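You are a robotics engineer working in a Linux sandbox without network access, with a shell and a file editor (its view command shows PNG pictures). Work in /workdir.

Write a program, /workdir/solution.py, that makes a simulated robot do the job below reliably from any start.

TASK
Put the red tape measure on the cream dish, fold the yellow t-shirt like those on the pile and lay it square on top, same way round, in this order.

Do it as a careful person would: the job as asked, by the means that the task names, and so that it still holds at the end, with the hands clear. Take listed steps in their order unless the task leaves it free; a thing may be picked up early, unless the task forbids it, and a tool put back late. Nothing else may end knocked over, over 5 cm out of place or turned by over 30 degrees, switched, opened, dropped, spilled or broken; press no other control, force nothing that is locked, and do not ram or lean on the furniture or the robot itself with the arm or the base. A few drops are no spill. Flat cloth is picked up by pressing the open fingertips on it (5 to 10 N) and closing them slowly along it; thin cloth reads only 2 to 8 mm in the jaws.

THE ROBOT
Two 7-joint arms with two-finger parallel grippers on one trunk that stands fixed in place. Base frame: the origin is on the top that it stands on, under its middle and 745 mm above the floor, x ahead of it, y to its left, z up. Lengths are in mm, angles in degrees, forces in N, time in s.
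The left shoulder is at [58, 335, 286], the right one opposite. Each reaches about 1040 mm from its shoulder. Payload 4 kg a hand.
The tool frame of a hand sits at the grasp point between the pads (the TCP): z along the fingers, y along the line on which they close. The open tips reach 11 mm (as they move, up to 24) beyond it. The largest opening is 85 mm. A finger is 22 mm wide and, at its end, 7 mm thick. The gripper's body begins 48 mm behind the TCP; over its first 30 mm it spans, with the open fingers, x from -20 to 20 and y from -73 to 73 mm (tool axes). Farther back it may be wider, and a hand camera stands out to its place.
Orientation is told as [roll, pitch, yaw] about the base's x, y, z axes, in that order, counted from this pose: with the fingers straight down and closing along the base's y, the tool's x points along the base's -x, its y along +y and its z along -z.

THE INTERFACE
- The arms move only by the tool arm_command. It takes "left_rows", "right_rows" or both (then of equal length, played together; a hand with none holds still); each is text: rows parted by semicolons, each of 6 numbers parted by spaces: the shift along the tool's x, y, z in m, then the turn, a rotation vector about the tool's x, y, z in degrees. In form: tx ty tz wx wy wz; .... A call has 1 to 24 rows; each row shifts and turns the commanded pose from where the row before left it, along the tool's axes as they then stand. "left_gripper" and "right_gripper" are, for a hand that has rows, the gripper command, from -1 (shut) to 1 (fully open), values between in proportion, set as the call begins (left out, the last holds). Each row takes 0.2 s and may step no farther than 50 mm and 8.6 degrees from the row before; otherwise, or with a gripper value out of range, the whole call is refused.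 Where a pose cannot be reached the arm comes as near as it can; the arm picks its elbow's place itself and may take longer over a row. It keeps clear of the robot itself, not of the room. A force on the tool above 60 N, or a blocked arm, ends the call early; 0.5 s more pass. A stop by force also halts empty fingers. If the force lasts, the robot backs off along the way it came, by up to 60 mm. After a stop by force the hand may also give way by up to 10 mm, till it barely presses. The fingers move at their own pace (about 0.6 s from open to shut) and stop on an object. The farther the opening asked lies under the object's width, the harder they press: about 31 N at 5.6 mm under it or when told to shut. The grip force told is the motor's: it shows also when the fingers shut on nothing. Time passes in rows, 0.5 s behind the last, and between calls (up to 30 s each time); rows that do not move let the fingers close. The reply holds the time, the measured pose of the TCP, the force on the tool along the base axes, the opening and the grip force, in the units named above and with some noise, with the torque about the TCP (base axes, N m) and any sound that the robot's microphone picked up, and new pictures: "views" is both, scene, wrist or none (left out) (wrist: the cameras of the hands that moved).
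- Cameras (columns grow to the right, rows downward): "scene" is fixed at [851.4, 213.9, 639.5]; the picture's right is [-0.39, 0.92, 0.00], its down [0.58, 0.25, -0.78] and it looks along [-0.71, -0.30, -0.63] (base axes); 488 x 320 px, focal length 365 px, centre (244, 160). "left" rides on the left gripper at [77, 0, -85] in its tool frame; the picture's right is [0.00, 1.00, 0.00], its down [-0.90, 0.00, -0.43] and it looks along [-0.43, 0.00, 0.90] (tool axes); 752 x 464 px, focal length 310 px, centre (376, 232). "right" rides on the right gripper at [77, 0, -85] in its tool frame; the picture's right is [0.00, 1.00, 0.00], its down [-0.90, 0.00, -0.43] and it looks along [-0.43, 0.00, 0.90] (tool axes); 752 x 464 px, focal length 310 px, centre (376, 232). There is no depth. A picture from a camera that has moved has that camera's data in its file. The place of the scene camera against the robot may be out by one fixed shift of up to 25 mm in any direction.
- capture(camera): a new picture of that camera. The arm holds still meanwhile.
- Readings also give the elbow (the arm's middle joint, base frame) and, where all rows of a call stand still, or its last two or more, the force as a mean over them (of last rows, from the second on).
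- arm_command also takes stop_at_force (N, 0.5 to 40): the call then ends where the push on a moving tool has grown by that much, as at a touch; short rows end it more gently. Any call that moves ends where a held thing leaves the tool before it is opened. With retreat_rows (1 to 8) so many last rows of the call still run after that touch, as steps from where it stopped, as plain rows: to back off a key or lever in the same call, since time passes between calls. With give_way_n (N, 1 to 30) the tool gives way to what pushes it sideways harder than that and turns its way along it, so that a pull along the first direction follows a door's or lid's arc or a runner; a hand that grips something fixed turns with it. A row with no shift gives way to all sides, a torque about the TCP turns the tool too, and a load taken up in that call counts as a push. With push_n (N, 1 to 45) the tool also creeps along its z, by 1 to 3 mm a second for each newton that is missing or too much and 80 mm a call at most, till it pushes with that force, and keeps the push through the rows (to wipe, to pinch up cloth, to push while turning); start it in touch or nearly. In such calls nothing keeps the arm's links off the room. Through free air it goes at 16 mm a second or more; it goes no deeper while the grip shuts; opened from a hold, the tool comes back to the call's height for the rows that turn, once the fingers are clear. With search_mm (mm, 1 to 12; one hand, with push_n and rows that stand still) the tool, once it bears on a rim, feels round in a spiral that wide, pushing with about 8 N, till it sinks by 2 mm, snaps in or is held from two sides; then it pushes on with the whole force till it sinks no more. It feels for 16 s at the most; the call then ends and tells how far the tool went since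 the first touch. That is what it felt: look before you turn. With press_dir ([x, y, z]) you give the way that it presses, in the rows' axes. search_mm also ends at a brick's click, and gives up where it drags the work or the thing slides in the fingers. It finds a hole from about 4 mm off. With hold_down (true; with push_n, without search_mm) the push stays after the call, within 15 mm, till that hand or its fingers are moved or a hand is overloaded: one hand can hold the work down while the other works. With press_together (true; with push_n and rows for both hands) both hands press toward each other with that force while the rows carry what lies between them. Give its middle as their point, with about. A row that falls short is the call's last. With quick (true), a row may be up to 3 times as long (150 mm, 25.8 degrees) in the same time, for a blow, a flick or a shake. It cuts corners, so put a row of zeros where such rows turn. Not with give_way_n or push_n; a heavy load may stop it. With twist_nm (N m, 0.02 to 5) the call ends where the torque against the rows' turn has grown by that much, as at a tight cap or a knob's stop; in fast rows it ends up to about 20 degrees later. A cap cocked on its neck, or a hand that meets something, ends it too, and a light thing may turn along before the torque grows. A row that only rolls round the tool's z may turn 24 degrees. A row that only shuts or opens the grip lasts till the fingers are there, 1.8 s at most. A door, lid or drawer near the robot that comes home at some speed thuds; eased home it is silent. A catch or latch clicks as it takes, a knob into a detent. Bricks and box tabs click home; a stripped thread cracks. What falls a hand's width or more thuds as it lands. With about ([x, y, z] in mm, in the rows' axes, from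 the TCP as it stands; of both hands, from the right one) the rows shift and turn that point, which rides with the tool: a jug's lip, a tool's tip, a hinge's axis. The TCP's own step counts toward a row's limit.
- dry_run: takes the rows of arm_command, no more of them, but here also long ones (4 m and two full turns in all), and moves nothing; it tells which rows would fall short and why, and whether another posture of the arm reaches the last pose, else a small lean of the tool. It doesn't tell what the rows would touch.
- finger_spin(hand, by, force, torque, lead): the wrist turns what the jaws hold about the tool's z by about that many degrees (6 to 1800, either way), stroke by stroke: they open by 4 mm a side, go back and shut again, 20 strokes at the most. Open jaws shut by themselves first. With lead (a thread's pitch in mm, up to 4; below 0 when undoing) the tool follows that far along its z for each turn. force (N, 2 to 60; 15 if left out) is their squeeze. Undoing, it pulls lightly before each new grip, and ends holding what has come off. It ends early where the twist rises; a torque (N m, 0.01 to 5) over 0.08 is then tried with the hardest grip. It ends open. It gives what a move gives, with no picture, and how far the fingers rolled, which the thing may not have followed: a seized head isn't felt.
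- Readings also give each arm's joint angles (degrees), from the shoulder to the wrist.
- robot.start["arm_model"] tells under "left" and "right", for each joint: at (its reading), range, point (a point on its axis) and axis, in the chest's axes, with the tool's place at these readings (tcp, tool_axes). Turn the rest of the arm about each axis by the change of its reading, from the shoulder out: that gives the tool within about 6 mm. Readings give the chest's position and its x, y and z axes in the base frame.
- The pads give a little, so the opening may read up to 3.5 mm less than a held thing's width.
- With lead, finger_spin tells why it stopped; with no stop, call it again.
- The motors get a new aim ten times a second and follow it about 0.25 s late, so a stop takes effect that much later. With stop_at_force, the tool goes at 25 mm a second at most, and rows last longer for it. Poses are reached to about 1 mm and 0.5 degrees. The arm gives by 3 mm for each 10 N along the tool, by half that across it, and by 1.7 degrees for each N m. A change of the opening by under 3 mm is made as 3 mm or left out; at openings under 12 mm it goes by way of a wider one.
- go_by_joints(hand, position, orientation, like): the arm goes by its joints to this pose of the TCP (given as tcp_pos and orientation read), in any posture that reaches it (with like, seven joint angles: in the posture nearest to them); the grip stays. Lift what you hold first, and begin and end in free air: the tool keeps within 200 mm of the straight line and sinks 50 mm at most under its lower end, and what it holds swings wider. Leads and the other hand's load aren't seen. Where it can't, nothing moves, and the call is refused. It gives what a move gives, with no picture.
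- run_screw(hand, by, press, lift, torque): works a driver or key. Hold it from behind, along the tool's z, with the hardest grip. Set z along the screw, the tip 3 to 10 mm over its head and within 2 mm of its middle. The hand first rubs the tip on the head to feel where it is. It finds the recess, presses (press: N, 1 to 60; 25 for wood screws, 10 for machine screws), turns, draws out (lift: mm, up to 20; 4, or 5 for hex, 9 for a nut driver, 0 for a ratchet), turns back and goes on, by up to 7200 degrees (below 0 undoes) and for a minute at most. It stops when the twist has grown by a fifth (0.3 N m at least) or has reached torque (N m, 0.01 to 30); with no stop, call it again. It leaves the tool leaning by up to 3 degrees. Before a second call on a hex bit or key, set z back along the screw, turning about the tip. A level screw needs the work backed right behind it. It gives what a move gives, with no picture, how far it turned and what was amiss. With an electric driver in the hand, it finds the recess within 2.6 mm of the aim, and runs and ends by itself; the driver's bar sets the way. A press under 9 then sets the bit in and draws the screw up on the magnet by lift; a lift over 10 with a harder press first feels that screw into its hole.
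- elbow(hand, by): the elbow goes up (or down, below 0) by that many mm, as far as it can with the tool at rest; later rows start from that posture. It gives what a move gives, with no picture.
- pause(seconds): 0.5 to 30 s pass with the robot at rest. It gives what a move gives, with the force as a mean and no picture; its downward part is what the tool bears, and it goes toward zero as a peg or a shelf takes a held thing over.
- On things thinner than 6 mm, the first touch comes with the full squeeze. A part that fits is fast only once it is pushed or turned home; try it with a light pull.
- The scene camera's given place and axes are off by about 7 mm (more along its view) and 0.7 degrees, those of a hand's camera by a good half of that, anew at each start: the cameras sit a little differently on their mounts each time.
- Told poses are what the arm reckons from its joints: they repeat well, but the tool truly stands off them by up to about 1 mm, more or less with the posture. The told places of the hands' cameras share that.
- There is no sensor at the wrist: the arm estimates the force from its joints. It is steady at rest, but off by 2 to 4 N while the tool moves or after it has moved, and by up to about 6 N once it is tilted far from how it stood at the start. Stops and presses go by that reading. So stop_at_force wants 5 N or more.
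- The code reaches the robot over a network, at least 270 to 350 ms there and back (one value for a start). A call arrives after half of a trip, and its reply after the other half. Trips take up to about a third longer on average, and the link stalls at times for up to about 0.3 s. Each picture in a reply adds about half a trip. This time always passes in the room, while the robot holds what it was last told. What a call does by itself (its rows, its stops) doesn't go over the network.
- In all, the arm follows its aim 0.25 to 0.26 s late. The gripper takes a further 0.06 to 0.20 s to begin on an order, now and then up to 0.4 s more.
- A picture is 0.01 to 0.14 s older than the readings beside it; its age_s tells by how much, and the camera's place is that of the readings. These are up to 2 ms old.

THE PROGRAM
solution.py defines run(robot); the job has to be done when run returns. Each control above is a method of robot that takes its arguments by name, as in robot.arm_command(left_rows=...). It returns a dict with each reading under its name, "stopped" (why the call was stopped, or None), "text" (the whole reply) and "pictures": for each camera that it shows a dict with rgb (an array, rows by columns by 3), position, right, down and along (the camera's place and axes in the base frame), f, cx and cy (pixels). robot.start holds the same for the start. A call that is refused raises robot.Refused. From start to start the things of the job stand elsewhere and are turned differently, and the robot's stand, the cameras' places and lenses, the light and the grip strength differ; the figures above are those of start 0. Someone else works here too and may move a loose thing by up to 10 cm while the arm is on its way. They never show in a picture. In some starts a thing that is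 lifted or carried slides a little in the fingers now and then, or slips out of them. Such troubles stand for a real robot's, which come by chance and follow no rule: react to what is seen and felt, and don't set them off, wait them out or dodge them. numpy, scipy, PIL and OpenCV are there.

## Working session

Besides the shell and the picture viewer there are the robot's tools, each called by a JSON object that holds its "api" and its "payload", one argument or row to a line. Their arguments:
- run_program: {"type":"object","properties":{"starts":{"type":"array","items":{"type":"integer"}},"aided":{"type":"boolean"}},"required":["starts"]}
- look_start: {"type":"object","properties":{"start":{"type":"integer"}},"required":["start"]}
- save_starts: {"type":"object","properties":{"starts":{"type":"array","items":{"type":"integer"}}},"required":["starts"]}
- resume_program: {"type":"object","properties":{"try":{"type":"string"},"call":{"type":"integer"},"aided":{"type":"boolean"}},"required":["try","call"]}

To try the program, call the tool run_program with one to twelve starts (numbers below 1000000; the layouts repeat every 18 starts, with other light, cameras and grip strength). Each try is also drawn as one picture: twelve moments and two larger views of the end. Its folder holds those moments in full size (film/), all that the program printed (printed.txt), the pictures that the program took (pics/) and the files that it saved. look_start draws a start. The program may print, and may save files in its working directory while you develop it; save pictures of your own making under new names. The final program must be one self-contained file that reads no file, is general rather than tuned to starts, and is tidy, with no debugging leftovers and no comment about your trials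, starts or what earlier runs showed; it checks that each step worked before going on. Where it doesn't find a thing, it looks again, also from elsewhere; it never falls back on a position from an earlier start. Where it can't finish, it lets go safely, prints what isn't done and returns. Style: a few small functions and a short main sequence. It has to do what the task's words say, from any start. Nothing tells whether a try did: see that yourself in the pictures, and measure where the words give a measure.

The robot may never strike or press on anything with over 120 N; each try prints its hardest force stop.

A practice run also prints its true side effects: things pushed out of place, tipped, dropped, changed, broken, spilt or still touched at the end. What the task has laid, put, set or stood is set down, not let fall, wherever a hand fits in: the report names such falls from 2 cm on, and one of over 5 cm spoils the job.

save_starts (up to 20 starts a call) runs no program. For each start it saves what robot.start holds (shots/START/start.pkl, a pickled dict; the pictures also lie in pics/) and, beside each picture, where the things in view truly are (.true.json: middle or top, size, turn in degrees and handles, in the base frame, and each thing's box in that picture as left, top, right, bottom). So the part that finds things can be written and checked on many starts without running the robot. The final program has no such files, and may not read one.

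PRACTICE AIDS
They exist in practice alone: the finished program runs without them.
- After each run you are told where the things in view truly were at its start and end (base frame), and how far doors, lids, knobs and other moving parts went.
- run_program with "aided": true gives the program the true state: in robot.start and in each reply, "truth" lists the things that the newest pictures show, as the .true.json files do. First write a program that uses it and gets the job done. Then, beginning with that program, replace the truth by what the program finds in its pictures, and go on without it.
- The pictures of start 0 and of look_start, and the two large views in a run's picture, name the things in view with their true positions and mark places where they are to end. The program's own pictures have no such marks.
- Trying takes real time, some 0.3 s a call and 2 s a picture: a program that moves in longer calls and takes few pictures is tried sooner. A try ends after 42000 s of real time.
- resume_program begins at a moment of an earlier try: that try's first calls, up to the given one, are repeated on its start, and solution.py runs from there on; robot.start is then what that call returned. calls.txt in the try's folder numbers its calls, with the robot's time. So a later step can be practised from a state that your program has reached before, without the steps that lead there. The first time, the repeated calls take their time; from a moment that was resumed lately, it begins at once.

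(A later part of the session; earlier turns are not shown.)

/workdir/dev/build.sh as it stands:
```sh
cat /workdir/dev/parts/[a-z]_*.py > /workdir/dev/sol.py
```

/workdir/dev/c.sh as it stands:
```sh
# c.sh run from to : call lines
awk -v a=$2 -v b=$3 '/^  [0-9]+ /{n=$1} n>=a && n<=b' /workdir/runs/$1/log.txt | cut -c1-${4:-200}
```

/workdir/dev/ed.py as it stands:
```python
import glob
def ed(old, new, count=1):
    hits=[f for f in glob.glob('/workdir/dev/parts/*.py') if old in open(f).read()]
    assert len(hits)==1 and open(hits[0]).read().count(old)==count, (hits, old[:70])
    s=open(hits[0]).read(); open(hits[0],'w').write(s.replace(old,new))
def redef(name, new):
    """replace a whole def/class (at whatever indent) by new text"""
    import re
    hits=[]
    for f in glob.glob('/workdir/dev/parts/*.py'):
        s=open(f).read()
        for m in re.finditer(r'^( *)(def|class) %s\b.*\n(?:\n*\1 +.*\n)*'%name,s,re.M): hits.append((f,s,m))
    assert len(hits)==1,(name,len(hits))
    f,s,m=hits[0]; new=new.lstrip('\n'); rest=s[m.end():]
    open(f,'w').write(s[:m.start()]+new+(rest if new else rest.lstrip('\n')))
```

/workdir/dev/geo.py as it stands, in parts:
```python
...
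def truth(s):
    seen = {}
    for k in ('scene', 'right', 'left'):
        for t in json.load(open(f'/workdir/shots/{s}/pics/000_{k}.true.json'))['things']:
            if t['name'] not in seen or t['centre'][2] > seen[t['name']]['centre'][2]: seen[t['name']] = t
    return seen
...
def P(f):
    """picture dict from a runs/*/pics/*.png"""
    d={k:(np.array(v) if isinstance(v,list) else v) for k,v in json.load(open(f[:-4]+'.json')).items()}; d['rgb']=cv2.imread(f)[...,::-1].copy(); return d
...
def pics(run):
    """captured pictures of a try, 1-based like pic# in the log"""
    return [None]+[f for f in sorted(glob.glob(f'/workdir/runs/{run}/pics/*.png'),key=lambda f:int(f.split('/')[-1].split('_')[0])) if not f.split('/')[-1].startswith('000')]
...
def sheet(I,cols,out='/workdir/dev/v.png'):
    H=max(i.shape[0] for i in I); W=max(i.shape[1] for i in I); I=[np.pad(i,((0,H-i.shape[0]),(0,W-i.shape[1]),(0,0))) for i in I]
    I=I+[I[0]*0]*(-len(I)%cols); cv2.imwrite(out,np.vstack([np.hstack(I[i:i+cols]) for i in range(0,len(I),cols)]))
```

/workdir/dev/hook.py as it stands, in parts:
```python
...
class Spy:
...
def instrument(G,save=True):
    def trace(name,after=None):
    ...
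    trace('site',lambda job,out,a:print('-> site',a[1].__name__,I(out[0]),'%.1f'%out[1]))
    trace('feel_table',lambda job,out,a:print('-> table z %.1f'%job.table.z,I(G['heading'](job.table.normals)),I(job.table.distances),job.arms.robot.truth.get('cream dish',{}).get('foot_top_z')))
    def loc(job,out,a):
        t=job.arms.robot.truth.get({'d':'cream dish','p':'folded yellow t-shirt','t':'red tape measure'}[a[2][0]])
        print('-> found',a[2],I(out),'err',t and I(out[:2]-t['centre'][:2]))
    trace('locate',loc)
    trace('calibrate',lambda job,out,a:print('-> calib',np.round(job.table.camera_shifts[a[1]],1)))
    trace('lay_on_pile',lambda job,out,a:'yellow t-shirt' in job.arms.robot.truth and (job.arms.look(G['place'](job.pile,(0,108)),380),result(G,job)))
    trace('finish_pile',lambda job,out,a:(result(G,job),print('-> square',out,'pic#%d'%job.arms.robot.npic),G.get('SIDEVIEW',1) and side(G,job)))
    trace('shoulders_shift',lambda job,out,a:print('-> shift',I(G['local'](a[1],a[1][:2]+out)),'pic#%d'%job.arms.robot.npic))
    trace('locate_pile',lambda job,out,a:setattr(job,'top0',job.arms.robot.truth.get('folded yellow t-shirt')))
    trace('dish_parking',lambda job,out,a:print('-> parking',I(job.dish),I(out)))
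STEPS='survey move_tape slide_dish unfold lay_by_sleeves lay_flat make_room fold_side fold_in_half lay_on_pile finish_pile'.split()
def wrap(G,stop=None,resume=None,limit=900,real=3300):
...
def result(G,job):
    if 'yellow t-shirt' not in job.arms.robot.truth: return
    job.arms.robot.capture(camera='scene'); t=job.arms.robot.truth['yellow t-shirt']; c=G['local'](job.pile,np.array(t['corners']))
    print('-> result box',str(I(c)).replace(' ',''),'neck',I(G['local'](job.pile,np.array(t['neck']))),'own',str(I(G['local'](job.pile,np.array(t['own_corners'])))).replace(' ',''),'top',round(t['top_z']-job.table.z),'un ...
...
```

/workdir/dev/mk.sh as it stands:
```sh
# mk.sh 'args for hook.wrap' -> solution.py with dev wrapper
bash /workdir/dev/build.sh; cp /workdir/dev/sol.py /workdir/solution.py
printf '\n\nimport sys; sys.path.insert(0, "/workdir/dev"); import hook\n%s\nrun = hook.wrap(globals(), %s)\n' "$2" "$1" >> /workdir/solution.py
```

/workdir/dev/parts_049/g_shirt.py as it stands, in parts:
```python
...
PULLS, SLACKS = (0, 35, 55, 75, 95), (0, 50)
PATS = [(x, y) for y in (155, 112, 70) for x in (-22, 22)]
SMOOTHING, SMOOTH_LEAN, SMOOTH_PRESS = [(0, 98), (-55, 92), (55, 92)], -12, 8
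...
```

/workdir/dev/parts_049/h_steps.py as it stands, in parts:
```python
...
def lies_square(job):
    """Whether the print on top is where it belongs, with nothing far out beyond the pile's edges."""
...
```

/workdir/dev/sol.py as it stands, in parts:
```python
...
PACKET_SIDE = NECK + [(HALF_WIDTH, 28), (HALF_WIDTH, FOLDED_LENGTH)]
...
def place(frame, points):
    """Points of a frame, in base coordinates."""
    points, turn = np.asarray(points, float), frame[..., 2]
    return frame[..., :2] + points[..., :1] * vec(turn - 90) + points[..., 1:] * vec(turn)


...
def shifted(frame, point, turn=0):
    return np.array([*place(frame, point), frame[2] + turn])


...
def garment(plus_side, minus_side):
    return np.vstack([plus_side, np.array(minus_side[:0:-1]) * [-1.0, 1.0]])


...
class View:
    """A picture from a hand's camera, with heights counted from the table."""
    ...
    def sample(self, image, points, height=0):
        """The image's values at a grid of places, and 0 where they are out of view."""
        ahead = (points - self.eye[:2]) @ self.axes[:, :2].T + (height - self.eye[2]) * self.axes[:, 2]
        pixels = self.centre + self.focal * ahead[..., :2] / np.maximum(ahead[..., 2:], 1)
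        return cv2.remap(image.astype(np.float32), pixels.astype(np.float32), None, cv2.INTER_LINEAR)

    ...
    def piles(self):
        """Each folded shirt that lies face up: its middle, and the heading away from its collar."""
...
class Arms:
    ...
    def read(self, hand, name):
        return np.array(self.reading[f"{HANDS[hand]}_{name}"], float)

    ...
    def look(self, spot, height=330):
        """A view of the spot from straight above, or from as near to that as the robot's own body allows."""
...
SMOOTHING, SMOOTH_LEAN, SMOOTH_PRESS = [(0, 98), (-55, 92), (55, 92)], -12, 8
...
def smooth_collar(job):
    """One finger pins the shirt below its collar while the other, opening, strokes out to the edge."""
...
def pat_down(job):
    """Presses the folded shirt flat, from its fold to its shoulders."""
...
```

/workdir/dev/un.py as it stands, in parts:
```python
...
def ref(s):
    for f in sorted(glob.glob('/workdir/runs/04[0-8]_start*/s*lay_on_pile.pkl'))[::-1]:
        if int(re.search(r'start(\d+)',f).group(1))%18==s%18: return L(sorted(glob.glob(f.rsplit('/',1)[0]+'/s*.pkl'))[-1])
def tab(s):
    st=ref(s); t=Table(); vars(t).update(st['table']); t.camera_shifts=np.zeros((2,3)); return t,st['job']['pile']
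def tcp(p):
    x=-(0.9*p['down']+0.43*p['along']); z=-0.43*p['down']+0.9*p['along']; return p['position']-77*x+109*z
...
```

```bash
cd /workdir/dev; python3 - <<'EOF'
import sys; sys.path.insert(0,'/workdir/dev')
from un import *
st=ref(261); t,f=tab(261); F=pics('049_start261'); v=View(P(F[59]),int('right' in F[59]),t); print(f,t.z,[shifted(p,(0,-108)) for p in v.piles()], tcp(P(F[-4])), place(f,(0,108)))
g=[shifted(p,(0,-108)) for p in v.piles()][0]; g[:2]+=tcp(P(F[-4]))[:2]-place(g,(0,108)); st['job']['pile']=g; st['table']['camera_shifts']=np.zeros((2,3)); print(g)
pickle.dump(st,open('/workdir/runs/049_start261/s243_x.pkl','wb'))
EOF
sed -i "s/^    trace('finish_pile'/    if 'finish_pile' in G: trace('finish_pile'/" hook.py
python3 - <<'EOF'
s=open('/workdir/dev/hook.py').read()
s=s.replace("    trace('shoulders_shift'","    trace('lies_square',lambda job,out,a:(result(G,job),print('-> square',out,'pic#%d'%job.arms.robot.npic)))\n    trace('shoulders_shift'").replace("lay_on_pile finish_pile'","lay_on_pile smooth_collar pat_down'")
open('/workdir/dev/hook.py','w').write(s)
EOF
cat > x6.txt <<'EOF'
def xp(job):
    arms=job.arms; r=arms.robot; r.truth.setdefault('folded yellow t-shirt',job.top0); r.truth.setdefault('yellow t-shirt',{})
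    res=lambda:(arms.look(place(job.pile,(0,108)),380),hook.result(globals(),job))
    res()
    for spot in list(SMOOTHING):
        globals()['SMOOTHING']=[spot]; smooth_collar(job); res()
    pat_down(job); res()
    globals()['PATS']=[(-22,32),(22,32)]; pat_down(job); res()
EOF
bash mk.sh "limit=9000, real=9e9, resume=('/workdir/runs/049_start261/s243_x.pkl', xp)" "$(cat x6.txt)"
```

```text
[435.60557524 488.82203057 -30.86822057] -1.7894001048730388 [array([434.56593421, 489.63241725, -30.95696603])] [527.235661 434.412233 378.416247] [528.30733337 433.41098438]
[434.61984024 489.96679847 -30.95696603]
```

{"api": "resume_program", "payload": {
  "try": "049_start261",
  "call": 243,
  "aided": true
}}

```text
start 261: the program ran to its end; ended at 693 s after 59 calls; force stops 0; side effects: none; picture: runs/050_start261/film.png
truly, at the start (base frame, mm): red tape measure middle [401.0, 179.0, 10.0], turned 53.0 degrees; cream dish middle [253.0, 258.0, 11.0], turned -130.0 degrees; yellow t-shirt middle [257.0, -137.0, 25.0], its own corners (two of the hem, then the upper outer ends) [[247.0, -121.0, 1.0], [239.0, -187.0, 1.0], [235.0, -229.0, 5.0], [248.0, -39.0, 1.0]], the middle of its top edge [188.0, -229.0, 1.0], 24% lying open; folded yellow t-shirt middle [530.0, 435.0, 48.0]; folded yellow t-shirt middle [525.0, 439.0, 29.0]; folded yellow t-shirt middle [528.0, 431.0, 9.0]
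truly, at the end (base frame, mm): red tape measure middle [259.0, 261.0, 15.0], turned 53.0 degrees; cream dish middle [253.0, 258.0, 11.0], turned -130.0 degrees; yellow t-shirt middle [532.0, 429.0, 52.0], its own corners (two of the hem, then the upper outer ends) [[420.0, 433.0, 48.0], [479.0, 491.0, 50.0], [486.0, 404.0, 49.0], [535.0, 440.0, 48.0]], the middle of its top edge [440.0, 489.0, 54.0], 27% lying open; folded yellow t-shirt middle [528.0, 438.0, 35.0]
```

```bash
cd /workdir/dev; cp sol.py ../solution.py; grep -E "^(->|CRASH|Set)" ../runs/050_start261/log.txt | sed 's/, /,/g'; cat > rr.py <<'EOF'
# rr.py res run... : all pictures over the pile in a (resumed) run
import sys; sys.path.insert(0,'/workdir/dev')
from un import *
I=[]; res=float(sys.argv[1])
for run in sys.argv[2:]:
    s=int(run[4:]); run=run.replace('_','_start'); t,f=tab(s)
    for fn in pics(run)[1:]:
        p=P(fn)
        if 'scene' in fn or norm(tcp(p)[:2]-place(f,(0,108)))>25: continue
        a=View(p,0,t); Y,X=np.mgrid[-35:260:res,135:-135:-res]; g=place(f,np.dstack([X,Y]))
        im=np.dstack([a.sample(a.rgb[...,c],g,62) for c in (2,1,0)]); im=(255*(im/255)**.85).astype(np.uint8).copy()
        px=lambda q:np.stack([(135-np.array(q)[...,0])/res,(np.array(q)[...,1]+35)/res],-1).astype(np.int32)
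        cv2.polylines(im,[px(garment(PACKET_SIDE,PACKET_SIDE))],True,(255,0,255),1); cv2.putText(im,run,(3,14),0,0.4,(0,255,0),1); I.append(im)
sheet(I,min(6,len(I)))
EOF
python3 rr.py 0.95 050_261; bash c.sh 050_start261 246 283 120 | grep -E "push_n|stop_at" | sed -E 's/ q\[.*//; s/t=[0-9]+ +//'
```

```text
-> result box [[-90,223],[-84,28],[97,42],[85,230]] neck [-1,71] own [[61,34],[-20,50],[42,98],[-12,134]] top 112 under [-1,-1] pic#2
-> result box [[-87,217],[-77,15],[91,32],[83,213]] neck [-1,13] own [[52,26],[-18,44],[45,93],[-14,131]] top 94 under [-1,-3] pic#4
-> result box [[-92,213],[-80,12],[89,32],[81,213]] neck [-1,11] own [[51,25],[-22,42],[44,92],[-17,129]] top 94 under [-2,-3] pic#6
-> result box [[-88,215],[-85,11],[92,23],[87,199]] neck [-4,10] own [[54,17],[-23,38],[46,86],[-11,110]] top 91 under [-1,-4] pic#8
-> result box [[-88,217],[-85,10],[93,24],[88,204]] neck [-2,7] own [[56,18],[-23,39],[47,88],[-9,112]] top 88 under [-2,-3] pic#10
-> result box [[-89,216],[-86,8],[93,22],[88,204]] neck [-2,5] own [[56,17],[-24,38],[47,88],[-9,112]] top 78 under [-2,-3] pic#12
  252 l:[524,438,68][-12,0,-121] F[-1,-1,4] w21.9
  253 l:[514,443,66][-12,0,-121] F[0,-1,2] z65.9 w43.2
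  254 l:[506,448,62][-12,0,-121] F[0,1,3] z62.2 w64.8
  255 l:[497,453,60][-12,0,-121] F[0,2,0] z59.7 w86.1
  262 l:[548,488,60][-12,0,-121] F[0,0,4] w21.6
  263 l:[539,494,59][-12,0,-121] F[0,1,5] z58.8 w43.2
  264 l:[531,498,56][-12,0,-121] F[0,0,2] z56.2 w64.8
  265 l:[521,503,53][-12,0,-121] F[0,-1,2] z52.9 w85.5
  272 l:[491,393,68][-12,0,-121] F[0,0,5] w21.9
  273 l:[482,398,65][-12,0,-121] F[0,-3,4] z65.3 w43.2
  274 l:[473,404,62][-12,0,-121] F[0,0,3] z62.5 w64.5
  275 l:[464,409,59][-12,0,-121] F[0,-2,1] z59.3 w85.5
  281 l:[580,429,53][0,0,149] F[0,1,2] w85.2
  283 l:[557,391,55][0,0,149] F[-2,0,6] w85.5
```

View /workdir/dev/v.png

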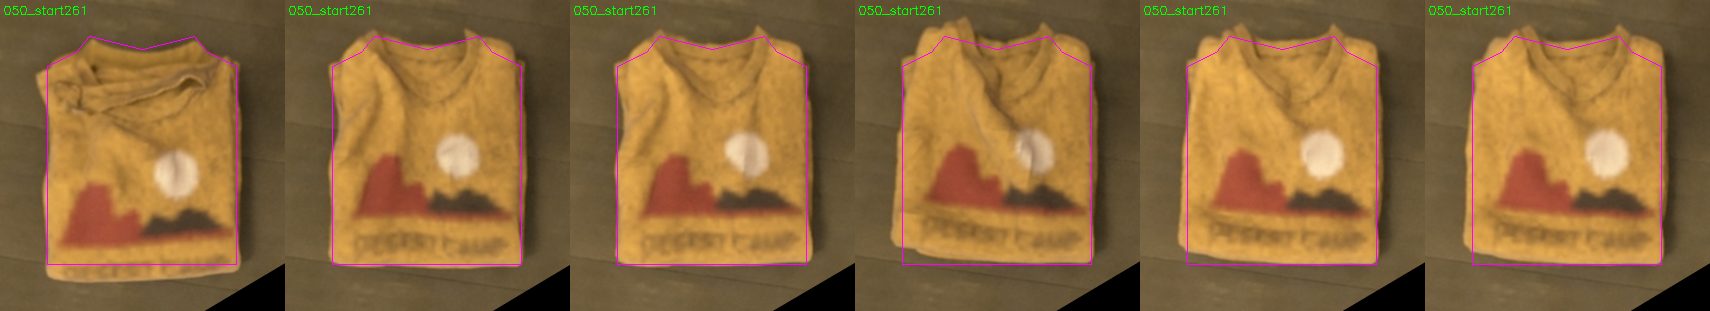

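```bash
cd /workdir/dev; python3 - <<'EOF'
from ed import *
ed("for y in (155, 112, 70) for x","for y in (155, 112, 70, 34) for x")
EOF
cat > x7.txt <<'EOF'
def xp(job):
    r=job.arms.robot; r.truth.setdefault('folded yellow t-shirt',job.top0); r.truth.setdefault('yellow t-shirt',{})
    smooth_collar(job); pat_down(job); lies_square(job)
EOF
bash mk.sh "limit=9000, real=9e9, resume=('/workdir/runs/049_start261/s243_x.pkl', xp)" "$(cat x7.txt)"
```

```text
(no output)
```

{"api": "resume_program", "payload": {
  "try": "049_start261",
  "call": 243,
  "aided": true
}}

```text
start 261: the program ran to its end; ended at 664 s after 41 calls; force stops 0; side effects: none; picture: runs/051_start261/film.png
truly, at the start (base frame, mm): red tape measure middle [401.0, 179.0, 10.0], turned 53.0 degrees; cream dish middle [253.0, 258.0, 11.0], turned -130.0 degrees; yellow t-shirt middle [257.0, -137.0, 25.0], its own corners (two of the hem, then the upper outer ends) [[247.0, -121.0, 1.0], [239.0, -187.0, 1.0], [235.0, -229.0, 5.0], [248.0, -39.0, 1.0]], the middle of its top edge [188.0, -229.0, 1.0], 24% lying open; folded yellow t-shirt middle [530.0, 435.0, 48.0]; folded yellow t-shirt middle [525.0, 439.0, 29.0]; folded yellow t-shirt middle [528.0, 431.0, 9.0]
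truly, at the end (base frame, mm): red tape measure middle [259.0, 261.0, 15.0], turned 53.0 degrees; cream dish middle [253.0, 258.0, 11.0], turned -130.0 degrees; yellow t-shirt middle [531.0, 430.0, 52.0], its own corners (two of the hem, then the upper outer ends) [[422.0, 436.0, 46.0], [477.0, 492.0, 50.0], [481.0, 406.0, 50.0], [547.0, 439.0, 50.0]], the middle of its top edge [442.0, 497.0, 54.0], 27% lying open; folded yellow t-shirt middle [527.0, 437.0, 34.0]
```

```bash
cd /workdir/dev; cp sol.py ../solution.py; grep -E "^(->|CRASH|Set)" ../runs/051_start261/log.txt | sed 's/, /,/g'; python3 rr.py 0.7 051_261
```

```text
-> result box [[-83,216],[-92,9],[91,20],[90,200]] neck [-10,3] own [[53,17],[-24,35],[48,83],[-14,123]] top 74 under [0,-4] pic#2
-> square True pic#2
```

View /workdir/dev/v.png

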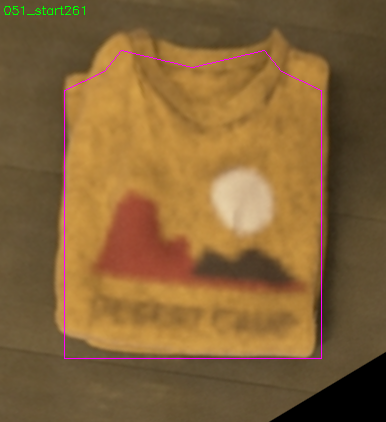

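```bash
cd /workdir/dev; bash build.sh; cp sol.py ../solution.py; rm -rf parts_052; cp -r parts parts_052; diff ../runs/049_start258/solution.py ../solution.py; grep -cE "hook|truth|open\(" ../solution.py; ls -d ../runs/05*
```

```text
1070c1070
< PATS = [(x, y) for y in (155, 112, 70) for x in (-22, 22)]
---
> PATS = [(x, y) for y in (155, 112, 70, 34) for x in (-22, 22)]
0
../runs/050_start261
../runs/051_start261
```

{"api": "run_program", "payload": {
  "starts": [270,271,272,273,274,275,276,277,278,279,280,281]
}}

```text
start 270: the program ran to its end; ended at 622 s after 271 calls; force stops 0; side effects: none; picture: runs/052_start270/film.png
truly, at the start (base frame, mm): red tape measure middle [476.0, 21.0, 5.0], turned -172.0 degrees; cream dish middle [348.0, 204.0, 7.0], turned 157.0 degrees; yellow t-shirt middle [255.0, -157.0, 20.0], its own corners (two of the hem, then the upper outer ends) [[254.0, -138.0, -4.0], [213.0, -191.0, -4.0], [188.0, -225.0, 0.0], [299.0, -69.0, -4.0]], the middle of its top edge [148.0, -200.0, -4.0], 24% lying open; folded yellow t-shirt middle [689.0, 294.0, 43.0]; folded yellow t-shirt middle [685.0, 299.0, 24.0]; folded yellow t-shirt middle [685.0, 290.0, 4.0]
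truly, at the end (base frame, mm): red tape measure middle [348.0, 208.0, 10.0], turned -175.0 degrees; cream dish middle [350.0, 206.0, 7.0], turned 155.0 degrees; yellow t-shirt middle [704.0, 280.0, 48.0], its own corners (two of the hem, then the upper outer ends) [[612.0, 315.0, 46.0], [634.0, 349.0, 45.0], [700.0, 253.0, 43.0], [718.0, 328.0, 48.0]], the middle of its top edge [628.0, 363.0, 46.0], 25% lying open; shallow palm tray middle [447.0, 674.0, 17.0], turned 41.0 degrees; folded yellow t-shirt middle [688.0, 295.0, 30.0]

start 271: the program ran to its end; ended at 593 s after 250 calls; force stops 0; side effects: none; picture: runs/052_start271/film.png
truly, at the start (base frame, mm): red tape measure middle [450.0, 95.0, 4.0], turned -93.0 degrees; cream dish middle [339.0, 229.0, 6.0], turned -112.0 degrees; yellow t-shirt middle [207.0, -80.0, 19.0], its own corners (two of the hem, then the upper outer ends) [[205.0, -61.0, -5.0], [171.0, -119.0, -5.0], [150.0, -156.0, -1.0], [239.0, 14.0, -5.0]], the middle of its top edge [108.0, -137.0, -5.0], 23% lying open; folded yellow t-shirt middle [603.0, 283.0, 42.0]; folded yellow t-shirt middle [600.0, 289.0, 23.0]; folded yellow t-shirt middle [599.0, 280.0, 3.0]
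truly, at the end (base frame, mm): red tape measure middle [343.0, 227.0, 9.0], turned -84.0 degrees; cream dish middle [343.0, 231.0, 6.0], turned -108.0 degrees; yellow t-shirt middle [610.0, 274.0, 46.0], its own corners (two of the hem, then the upper outer ends) [[532.0, 341.0, 45.0], [596.0, 364.0, 48.0], [541.0, 266.0, 49.0], [648.0, 332.0, 44.0]], the middle of its top edge [553.0, 367.0, 44.0], 25% lying open; shallow palm tray middle [459.0, 621.0, 16.0], turned 37.0 degrees; folded yellow t-shirt middle [602.0, 285.0, 29.0]; folded yellow t-shirt middle [599.0, 290.0, 14.0]; folded yellow t-shirt middle [599.0, 281.0, 1.0]

start 272: the program ran to its end; ended at 572 s after 255 calls; force stops 0; side effects: none; picture: runs/052_start272/film.png
truly, at the start (base frame, mm): red tape measure middle [329.0, 73.0, 2.0], turned 110.0 degrees; cream dish middle [439.0, 384.0, 4.0], turned 151.0 degrees; yellow t-shirt middle [206.0, -153.0, 17.0], its own corners (two of the hem, then the upper outer ends) [[203.0, -134.0, -7.0], [170.0, -193.0, -7.0], [150.0, -230.0, -3.0], [236.0, -59.0, -7.0]], the middle of its top edge [107.0, -212.0, -7.0], 24% lying open; folded yellow t-shirt middle [628.0, 214.0, 40.0]; folded yellow t-shirt middle [624.0, 219.0, 21.0]; folded yellow t-shirt middle [624.0, 210.0, 1.0]; shallow palm tray middle [455.0, 630.0, 14.0], turned 35.0 degrees
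truly, at the end (base frame, mm): red tape measure middle [436.0, 386.0, 7.0], turned 114.0 degrees; cream dish middle [439.0, 384.0, 4.0], turned 151.0 degrees; yellow t-shirt middle [637.0, 202.0, 44.0], its own corners (two of the hem, then the upper outer ends) [[536.0, 238.0, 43.0], [604.0, 288.0, 43.0], [587.0, 191.0, 49.0], [662.0, 239.0, 43.0]], the middle of its top edge [559.0, 294.0, 43.0], 27% lying open; shallow palm tray middle [455.0, 630.0, 14.0], turned 35.0 degrees; folded yellow t-shirt middle [627.0, 215.0, 27.0]

start 273: the program ran to its end; ended at 572 s after 250 calls; force stops 0; side effects: none; picture: runs/052_start273/film.png
truly, at the start (base frame, mm): red tape measure middle [372.0, -95.0, 8.0], turned 83.0 degrees; cream dish middle [353.0, 138.0, 10.0], turned 109.0 degrees; yellow t-shirt middle [199.0, -105.0, 24.0], its own corners (two of the hem, then the upper outer ends) [[193.0, -88.0, -1.0], [170.0, -150.0, -1.0], [156.0, -190.0, 3.0], [214.0, -8.0, -1.0]], the middle of its top edge [111.0, -179.0, -1.0], 24% lying open; folded yellow t-shirt middle [557.0, 324.0, 46.0]; folded yellow t-shirt middle [553.0, 329.0, 27.0]; folded yellow t-shirt middle [555.0, 321.0, 7.0]
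truly, at the end (base frame, mm): red tape measure middle [354.0, 148.0, 13.0], turned 76.0 degrees; cream dish middle [354.0, 140.0, 10.0], turned 101.0 degrees; yellow t-shirt middle [570.0, 311.0, 50.0], its own corners (two of the hem, then the upper outer ends) [[463.0, 334.0, 49.0], [528.0, 370.0, 47.0], [535.0, 273.0, 52.0], [567.0, 370.0, 49.0]], the middle of its top edge [475.0, 376.0, 47.0], 27% lying open; folded yellow t-shirt middle [556.0, 326.0, 33.0]; folded yellow t-shirt middle [552.0, 330.0, 19.0]; folded yellow t-shirt middle [554.0, 321.0, 5.0]; shallow palm tray middle [453.0, 625.0, 20.0], turned 37.0 degrees

start 274: the program ran to its end; ended at 640 s after 273 calls; force stops 0; side effects: none; picture: runs/052_start274/film.png
truly, at the start (base frame, mm): red tape measure middle [351.0, 433.0, 7.0], turned -95.0 degrees; cream dish middle [312.0, 270.0, 8.0], turned 74.0 degrees; yellow t-shirt middle [143.0, -129.0, 22.0], its own corners (two of the hem, then the upper outer ends) [[138.0, -111.0, -2.0], [111.0, -172.0, -2.0], [95.0, -211.0, 2.0], [163.0, -32.0, -2.0]], the middle of its top edge [50.0, -197.0, -2.0], 24% lying open; folded yellow t-shirt middle [606.0, 319.0, 45.0]; folded yellow t-shirt middle [600.0, 322.0, 26.0]; folded yellow t-shirt middle [604.0, 314.0, 6.0]; shallow palm tray middle [301.0, 655.0, 19.0], turned 47.0 degrees
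truly, at the end (base frame, mm): red tape measure middle [319.0, 273.0, 12.0], turned -104.0 degrees; cream dish middle [316.0, 274.0, 8.0], turned 67.0 degrees; yellow t-shirt middle [624.0, 311.0, 49.0], its own corners (two of the hem, then the upper outer ends) [[530.0, 310.0, 49.0], [556.0, 366.0, 49.0], [567.0, 265.0, 52.0], [629.0, 365.0, 51.0]], the middle of its top edge [519.0, 351.0, 45.0], 26% lying open; folded yellow t-shirt middle [601.0, 322.0, 32.0]; folded yellow t-shirt middle [598.0, 323.0, 17.0]; folded yellow t-shirt middle [603.0, 315.0, 3.0]; shallow palm tray middle [301.0, 655.0, 19.0], turned 47.0 degrees

start 275: the program ran to its end; ended at 658 s after 288 calls; force stops 0; side effects: none; picture: runs/052_start275/film.png
truly, at the start (base frame, mm): red tape measure middle [218.0, 134.0, 10.0], turned -77.0 degrees; cream dish middle [326.0, 53.0, 12.0], turned 81.0 degrees; yellow t-shirt middle [121.0, -114.0, 25.0], its own corners (two of the hem, then the upper outer ends) [[113.0, -97.0, 1.0], [95.0, -161.0, 1.0], [84.0, -202.0, 5.0], [128.0, -16.0, 1.0]], the middle of its top edge [38.0, -193.0, 1.0], 24% lying open; folded yellow t-shirt middle [446.0, 302.0, 48.0]; folded yellow t-shirt middle [441.0, 306.0, 29.0]; folded yellow t-shirt middle [443.0, 298.0, 9.0]
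truly, at the end (base frame, mm): red tape measure middle [333.0, 51.0, 15.0], turned -74.0 degrees; cream dish middle [330.0, 54.0, 12.0], turned 85.0 degrees; yellow t-shirt middle [462.0, 293.0, 53.0], its own corners (two of the hem, then the upper outer ends) [[374.0, 313.0, 51.0], [409.0, 351.0, 50.0], [415.0, 267.0, 54.0], [473.0, 366.0, 49.0]], the middle of its top edge [354.0, 352.0, 53.0], 27% lying open; folded yellow t-shirt middle [444.0, 304.0, 35.0]; folded yellow t-shirt middle [440.0, 307.0, 21.0]; folded yellow t-shirt middle [443.0, 298.0, 7.0]; shallow palm tray middle [231.0, 610.0, 22.0], turned 46.0 degrees
Setback: the tape measure was missed

start 276: the program ran to its end; ended at 535 s after 232 calls; force stops 0; side effects: none; picture: runs/052_start276/film.png
truly, at the start (base frame, mm): red tape measure middle [431.0, 170.0, 7.0], turned -95.0 degrees; cream dish middle [391.0, 440.0, 8.0], turned 99.0 degrees; yellow t-shirt middle [258.0, -141.0, 22.0], its own corners (two of the hem, then the upper outer ends) [[256.0, -123.0, -2.0], [221.0, -179.0, -2.0], [199.0, -215.0, 2.0], [293.0, -49.0, -2.0]], the middle of its top edge [156.0, -195.0, -2.0], 24% lying open; shallow palm tray middle [528.0, 661.0, 19.0], turned 37.0 degrees; folded yellow t-shirt middle [732.0, 282.0, 45.0]; folded yellow t-shirt middle [730.0, 288.0, 26.0]
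truly, at the end (base frame, mm): red tape measure middle [391.0, 436.0, 12.0], turned -97.0 degrees; cream dish middle [391.0, 440.0, 8.0], turned 99.0 degrees; yellow t-shirt middle [735.0, 271.0, 49.0], its own corners (two of the hem, then the upper outer ends) [[660.0, 344.0, 44.0], [717.0, 353.0, 47.0], [694.0, 269.0, 57.0], [758.0, 317.0, 46.0]], the middle of its top edge [679.0, 368.0, 46.0], 26% lying open; shallow palm tray middle [528.0, 661.0, 19.0], turned 37.0 degrees

start 277: the program ran to its end; ended at 1846 s after 809 calls; force stops 0; side effects: none; picture: runs/052_start277/film.png
truly, at the start (base frame, mm): red tape measure middle [139.0, 54.0, 8.0], turned 175.0 degrees; cream dish middle [38.0, 175.0, 10.0], turned -84.0 degrees; yellow t-shirt middle [206.0, -114.0, 24.0], its own corners (two of the hem, then the upper outer ends) [[187.0, -114.0, 0.0], [236.0, -158.0, 0.0], [268.0, -186.0, 4.0], [120.0, -65.0, -1.0]], the middle of its top edge [241.0, -224.0, 0.0], 24% lying open
truly, at the end (base frame, mm): red tape measure middle [29.0, 188.0, 13.0], turned -177.0 degrees; cream dish middle [29.0, 186.0, 10.0], turned -75.0 degrees; yellow t-shirt middle [218.0, 519.0, 52.0], its own corners (two of the hem, then the upper outer ends) [[135.0, 475.0, 43.0], [140.0, 565.0, 41.0], [203.0, 469.0, 53.0], [179.0, 534.0, 45.0]], the middle of its top edge [105.0, 510.0, 52.0], 27% lying open; folded yellow t-shirt middle [191.0, 525.0, 34.0]; folded yellow t-shirt middle [186.0, 525.0, 19.0]; folded yellow t-shirt middle [194.0, 520.0, 5.0]
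Setback: a hand has lost its hold

start 278: the program ran to its end; ended at 596 s after 249 calls; force stops 0; side effects: none; picture: runs/052_start278/film.png
truly, at the start (base frame, mm): red tape measure middle [540.0, 144.0, 6.0], turned -147.0 degrees; cream dish middle [327.0, 413.0, 8.0], turned -58.0 degrees; yellow t-shirt middle [210.0, -1.0, 22.0], its own corners (two of the hem, then the upper outer ends) [[202.0, 16.0, -2.0], [188.0, -49.0, -2.0], [180.0, -91.0, 2.0], [210.0, 98.0, -3.0]], the middle of its top edge [134.0, -86.0, -2.0], 24% lying open; folded yellow t-shirt middle [636.0, 299.0, 45.0]; folded yellow t-shirt middle [632.0, 304.0, 25.0]; folded yellow t-shirt middle [633.0, 296.0, 6.0]
truly, at the end (base frame, mm): red tape measure middle [328.0, 410.0, 11.0], turned -147.0 degrees; cream dish middle [327.0, 413.0, 8.0], turned -58.0 degrees; yellow t-shirt middle [642.0, 295.0, 49.0], its own corners (two of the hem, then the upper outer ends) [[542.0, 325.0, 49.0], [597.0, 369.0, 49.0], [594.0, 281.0, 49.0], [664.0, 344.0, 46.0]], the middle of its top edge [555.0, 368.0, 46.0], 26% lying open

start 279: the program ran to its end; ended at 678 s after 290 calls; force stops 0; side effects: none; picture: runs/052_start279/film.png
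truly, at the start (base frame, mm): red tape measure middle [401.0, 179.0, 10.0], turned 53.0 degrees; cream dish middle [253.0, 258.0, 11.0], turned -130.0 degrees; yellow t-shirt middle [257.0, -137.0, 25.0], its own corners (two of the hem, then the upper outer ends) [[247.0, -121.0, 1.0], [239.0, -187.0, 1.0], [235.0, -229.0, 5.0], [248.0, -39.0, 1.0]], the middle of its top edge [188.0, -229.0, 1.0], 24% lying open; folded yellow t-shirt middle [530.0, 435.0, 48.0]; folded yellow t-shirt middle [525.0, 439.0, 29.0]; folded yellow t-shirt middle [528.0, 431.0, 9.0]
truly, at the end (base frame, mm): red tape measure middle [257.0, 260.0, 15.0], turned 53.0 degrees; cream dish middle [254.0, 258.0, 11.0], turned -130.0 degrees; yellow t-shirt middle [534.0, 428.0, 52.0], its own corners (two of the hem, then the upper outer ends) [[432.0, 442.0, 52.0], [473.0, 500.0, 52.0], [483.0, 405.0, 49.0], [534.0, 462.0, 50.0]], the middle of its top edge [440.0, 493.0, 51.0], 28% lying open; folded yellow t-shirt middle [528.0, 437.0, 35.0]; folded yellow t-shirt middle [525.0, 440.0, 20.0]; folded yellow t-shirt middle [528.0, 431.0, 6.0]

start 280: the program ran to its end; ended at 653 s after 294 calls; force stops 0; side effects: none; picture: runs/052_start280/film.png
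truly, at the start (base frame, mm): red tape measure middle [226.0, 211.0, 9.0], turned 126.0 degrees; cream dish middle [38.0, 201.0, 11.0], turned -81.0 degrees; yellow t-shirt middle [223.0, -185.0, 25.0], its own corners (two of the hem, then the upper outer ends) [[204.0, -182.0, 0.0], [249.0, -231.0, 1.0], [278.0, -262.0, 5.0], [142.0, -127.0, 0.0]], the middle of its top edge [248.0, -297.0, 1.0], 24% lying open; folded yellow t-shirt middle [283.0, 410.0, 48.0]; folded yellow t-shirt middle [277.0, 411.0, 28.0]; folded yellow t-shirt middle [283.0, 405.0, 9.0]
truly, at the end (base frame, mm): red tape measure middle [41.0, 205.0, 14.0], turned 123.0 degrees; cream dish middle [38.0, 201.0, 11.0], turned -81.0 degrees; yellow t-shirt middle [295.0, 404.0, 52.0], its own corners (two of the hem, then the upper outer ends) [[201.0, 354.0, 51.0], [215.0, 442.0, 51.0], [260.0, 350.0, 49.0], [274.0, 440.0, 52.0]], the middle of its top edge [177.0, 418.0, 53.0], 28% lying open; folded yellow t-shirt middle [280.0, 410.0, 34.0]; folded yellow t-shirt middle [276.0, 411.0, 20.0]; folded yellow t-shirt middle [282.0, 405.0, 6.0]

start 281: the program ran to its end; ended at 581 s after 250 calls; force stops 0; side effects: none; picture: runs/052_start281/film.png
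truly, at the start (base frame, mm): red tape measure middle [388.0, -2.0, 3.0], turned -95.0 degrees; cream dish middle [330.0, 186.0, 4.0], turned 43.0 degrees; yellow t-shirt middle [182.0, -80.0, 18.0], its own corners (two of the hem, then the upper outer ends) [[170.0, -65.0, -6.0], [170.0, -132.0, -6.0], [171.0, -174.0, -2.0], [161.0, 17.0, -7.0]], the middle of its top edge [125.0, -180.0, -6.0], 24% lying open; folded yellow t-shirt middle [587.0, 361.0, 41.0]; folded yellow t-shirt middle [582.0, 365.0, 21.0]; folded yellow t-shirt middle [585.0, 357.0, 2.0]
truly, at the end (base frame, mm): red tape measure middle [332.0, 187.0, 8.0], turned -93.0 degrees; cream dish middle [331.0, 191.0, 4.0], turned 45.0 degrees; yellow t-shirt middle [593.0, 359.0, 45.0], its own corners (two of the hem, then the upper outer ends) [[488.0, 369.0, 45.0], [534.0, 423.0, 50.0], [536.0, 310.0, 50.0], [593.0, 423.0, 42.0]], the middle of its top edge [506.0, 431.0, 44.0], 26% lying open; folded yellow t-shirt middle [585.0, 363.0, 27.0]; folded yellow t-shirt middle [581.0, 366.0, 13.0]; folded yellow t-shirt middle [584.0, 357.0, -1.0]; shallow palm tray middle [347.0, 658.0, 15.0], turned 47.0 degrees
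```

```bash
cd /workdir/dev; python3 un.py 052 6 0.95
```

```text
270 pile [-92  -1  93 220] end [-98   1  90 233] beyond pile 18 hands 0 0
271 pile [-92  -1  93 220] end [-95  -4  85 222] beyond pile 5 hands 0 0
272 pile [-92   1  93 219] end [-92 -10  90 224] beyond pile 10 hands 0 0
273 pile [-92   0  92 220] end [-98  -1  93 224] beyond pile 10 hands 0 0
274 pile [-95  -3  96 224] end [-98  -4  90 235] beyond pile 16 hands 0 0
275 pile [-92  -1  94 221] end [-91  -8  89 229] beyond pile 11 hands 0 0
276 pile [-93  -2  94 221] end [-90  -8  91 223] beyond pile 8 hands 0 0
277 pile [-92   0  93 220] end [-92  -3 102 235] beyond pile 20 hands 0 0
278 pile [-93   0  93 220] end [-96 -10  90 217] beyond pile 11 hands 0 0
279 pile [-94  -2  95 222] end [-98 -14 100 220] beyond pile 15 hands 0 0
280 pile [-95  -3  95 223] end [-97 -16 104 225] beyond pile 18 hands 0 0
281 pile [-95  -3  95 224] end [-98 -14  88 218] beyond pile 14 hands 0 0
```

View /workdir/dev/v.png

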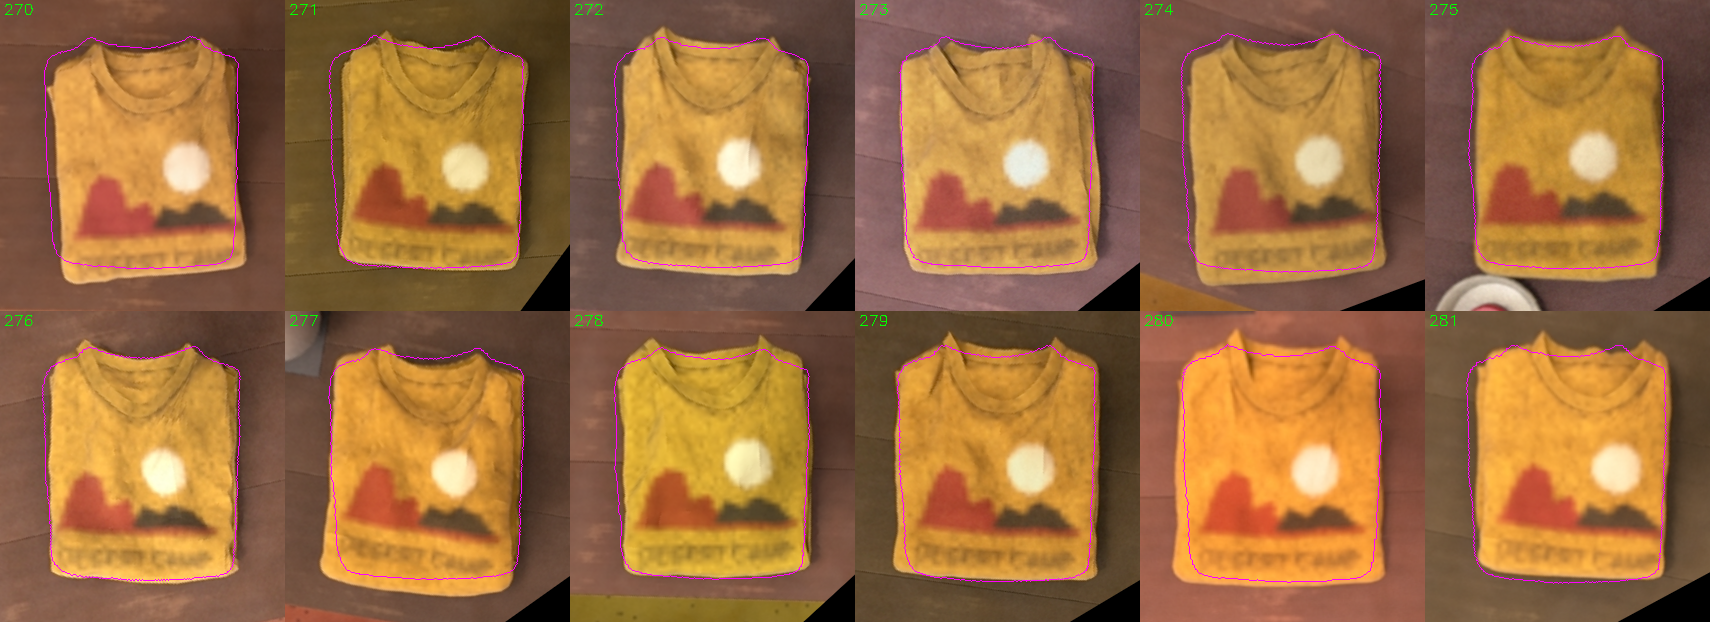

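```bash
cd /workdir && cmp solution.py dev/sol.py && echo same && python3 -m py_compile solution.py && wc -l solution.py && ls runs | tail -14 && cat runs/052_start277/printed.txt | tail -40; grep -n -i -E "open\(|truth|pickle|imwrite|\.save\(|np\.load|TODO|debug" solution.py
```

```text
same
1546 solution.py
050_start261
051_start261
052_start270
052_start271
052_start272
052_start273
052_start274
052_start275
052_start276
052_start277
052_start278
052_start279
052_start280
052_start281
Setback: a hand has lost its hold
```

View /workdir/runs/052_start277/film.png

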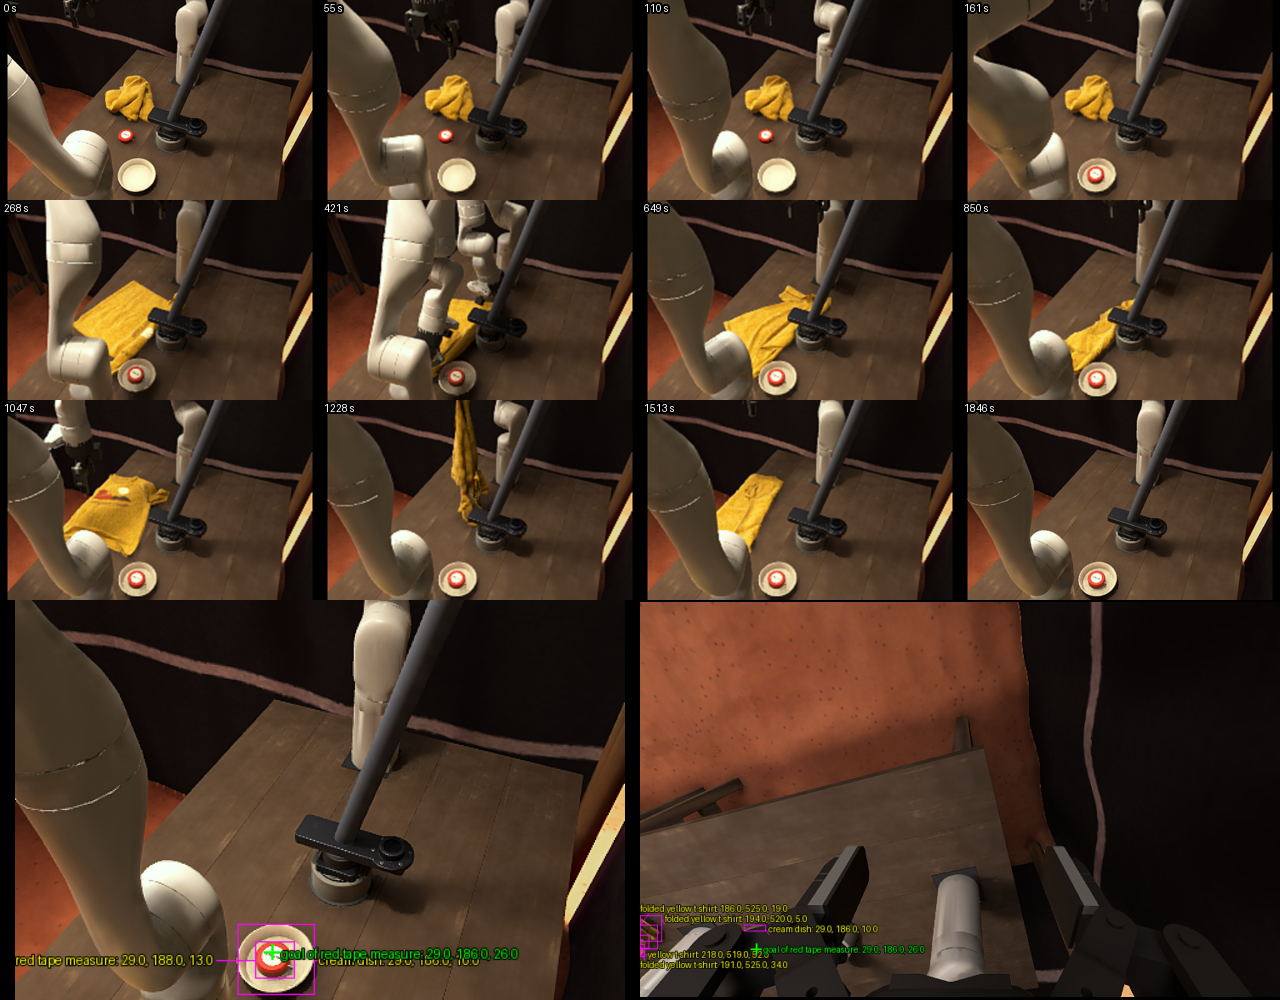

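```bash
cd /workdir && ls runs/052_start277 && ls runs/052_start277/pics | tail -8 && cat dev/un.py && ls dev
```

```text
calls.txt
film
film.png
pics
printed.txt
solution.py
859_left.json
859_left.png
866_left.json
866_left.png
868_left.json
868_left.png
870_left.json
870_left.png
# un.py run cols res [starts]: end state of unaided tries over the outline that the pile had before
import sys; sys.path.insert(0,'/workdir/dev')
from sol import *
from geo import *
def ref(s):
    for f in sorted(glob.glob('/workdir/runs/04[0-8]_start*/s*lay_on_pile.pkl'))[::-1]:
        if int(re.search(r'start(\d+)',f).group(1))%18==s%18: return L(sorted(glob.glob(f.rsplit('/',1)[0]+'/s*.pkl'))[-1])
def tab(s):
    st=ref(s); t=Table(); vars(t).update(st['table']); t.camera_shifts=np.zeros((2,3)); return t,st['job']['pile']
def tcp(p):
    x=-(0.9*p['down']+0.43*p['along']); z=-0.43*p['down']+0.9*p['along']; return p['position']-77*x+109*z
if __name__=='__main__':
  I=[]; res=float(sys.argv[3])
  for d in sorted(glob.glob(f'/workdir/runs/{sys.argv[1]}_start*')):
    run=d.split('/')[-1]; s=int(run[9:])
    if sys.argv[4:] and run[9:] not in sys.argv[4:]: continue
    t,f=tab(s); F=pics(run)[1:]; meta=lambda fn:{k:np.array(v) for k,v in json.load(open(fn[:-4]+'.json')).items()}
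    over=[fn for fn in F if norm(tcp(meta(fn))[:2]-place(f,(0,108)))<25]
    b,a=[View(P(fn),int('right' in fn),t) for fn in over[-2:]]
    ps=list(b.piles())
    if ps: f=shifted(min(ps,key=b.slant),(0,-108))
    ol=lambda v,h:max((o for o,_ in v.cloths(h)),key=lambda o:depth_in(o,place(f,(0,108))))
    ob,oa=local(f,ol(b,47)),local(f,ol(a,56))
    out=max(-depth_in(cv2.convexHull(ob.astype(np.float32))[:,0],q) for q in oa)
    print(s,'pile',np.round([*ob.min(0),*ob.max(0)]).astype(int),'end',np.round([*oa.min(0),*oa.max(0)]).astype(int),'beyond pile %.0f'%out,'hands',b.hand,a.hand)
    Y,X=np.mgrid[-35:260:res,135:-135:-res]; g=place(f,np.dstack([X,Y]))
    im=np.dstack([a.sample(a.rgb[...,c],g,58) for c in (2,1,0)]); im=(255*(im/255)**.85).astype(np.uint8).copy()
    px=lambda q:np.stack([(135-np.array(q)[...,0])/res,(np.array(q)[...,1]+35)/res],-1).astype(np.int32)
    cv2.polylines(im,[px(ob)],True,(255,0,255),1); cv2.putText(im,run[9:],(3,14),0,0.5,(0,255,0),1); I.append(im)
  sheet(I,int(sys.argv[2]))
__pycache__
a.png
base.py
build.sh
c.sh
crop.py
e.py
ed.py
ex.py
fake.py
fin.py
fk.sh
geo.py
hook.py
layouts.py
lg.sh
m0.png
m12.png
m16.png
m4.png
m8.png
mk.sh
mkv.sh
mont.py
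mos.py
ov.py
parts
parts_038
parts_039
parts_040
parts_041
parts_041b
parts_042
parts_044
parts_048
parts_049
parts_052
plan.py
queue.txt
res.sh
rr.py
rs.sh
seq.py
side.py
sl.sh
sol.py
st.sh
sum.py
t1.py
t10.py
t11.py
t12.py
t13.py
t14.py
t15.py
t16.py
t17.py
t18.py
t19.py
t2.py
t20.py
t21.py
t3.py
t4.py
t5.py
t6.py
t7.py
t8.py
t9.py
tile.py
touch.py
tr.sh
un.py
v.png
v1.png
vs.py
wd.py
wrap.py
x1.py
x2.py
x5.txt
x6.txt
x7.txt
zo.py
```

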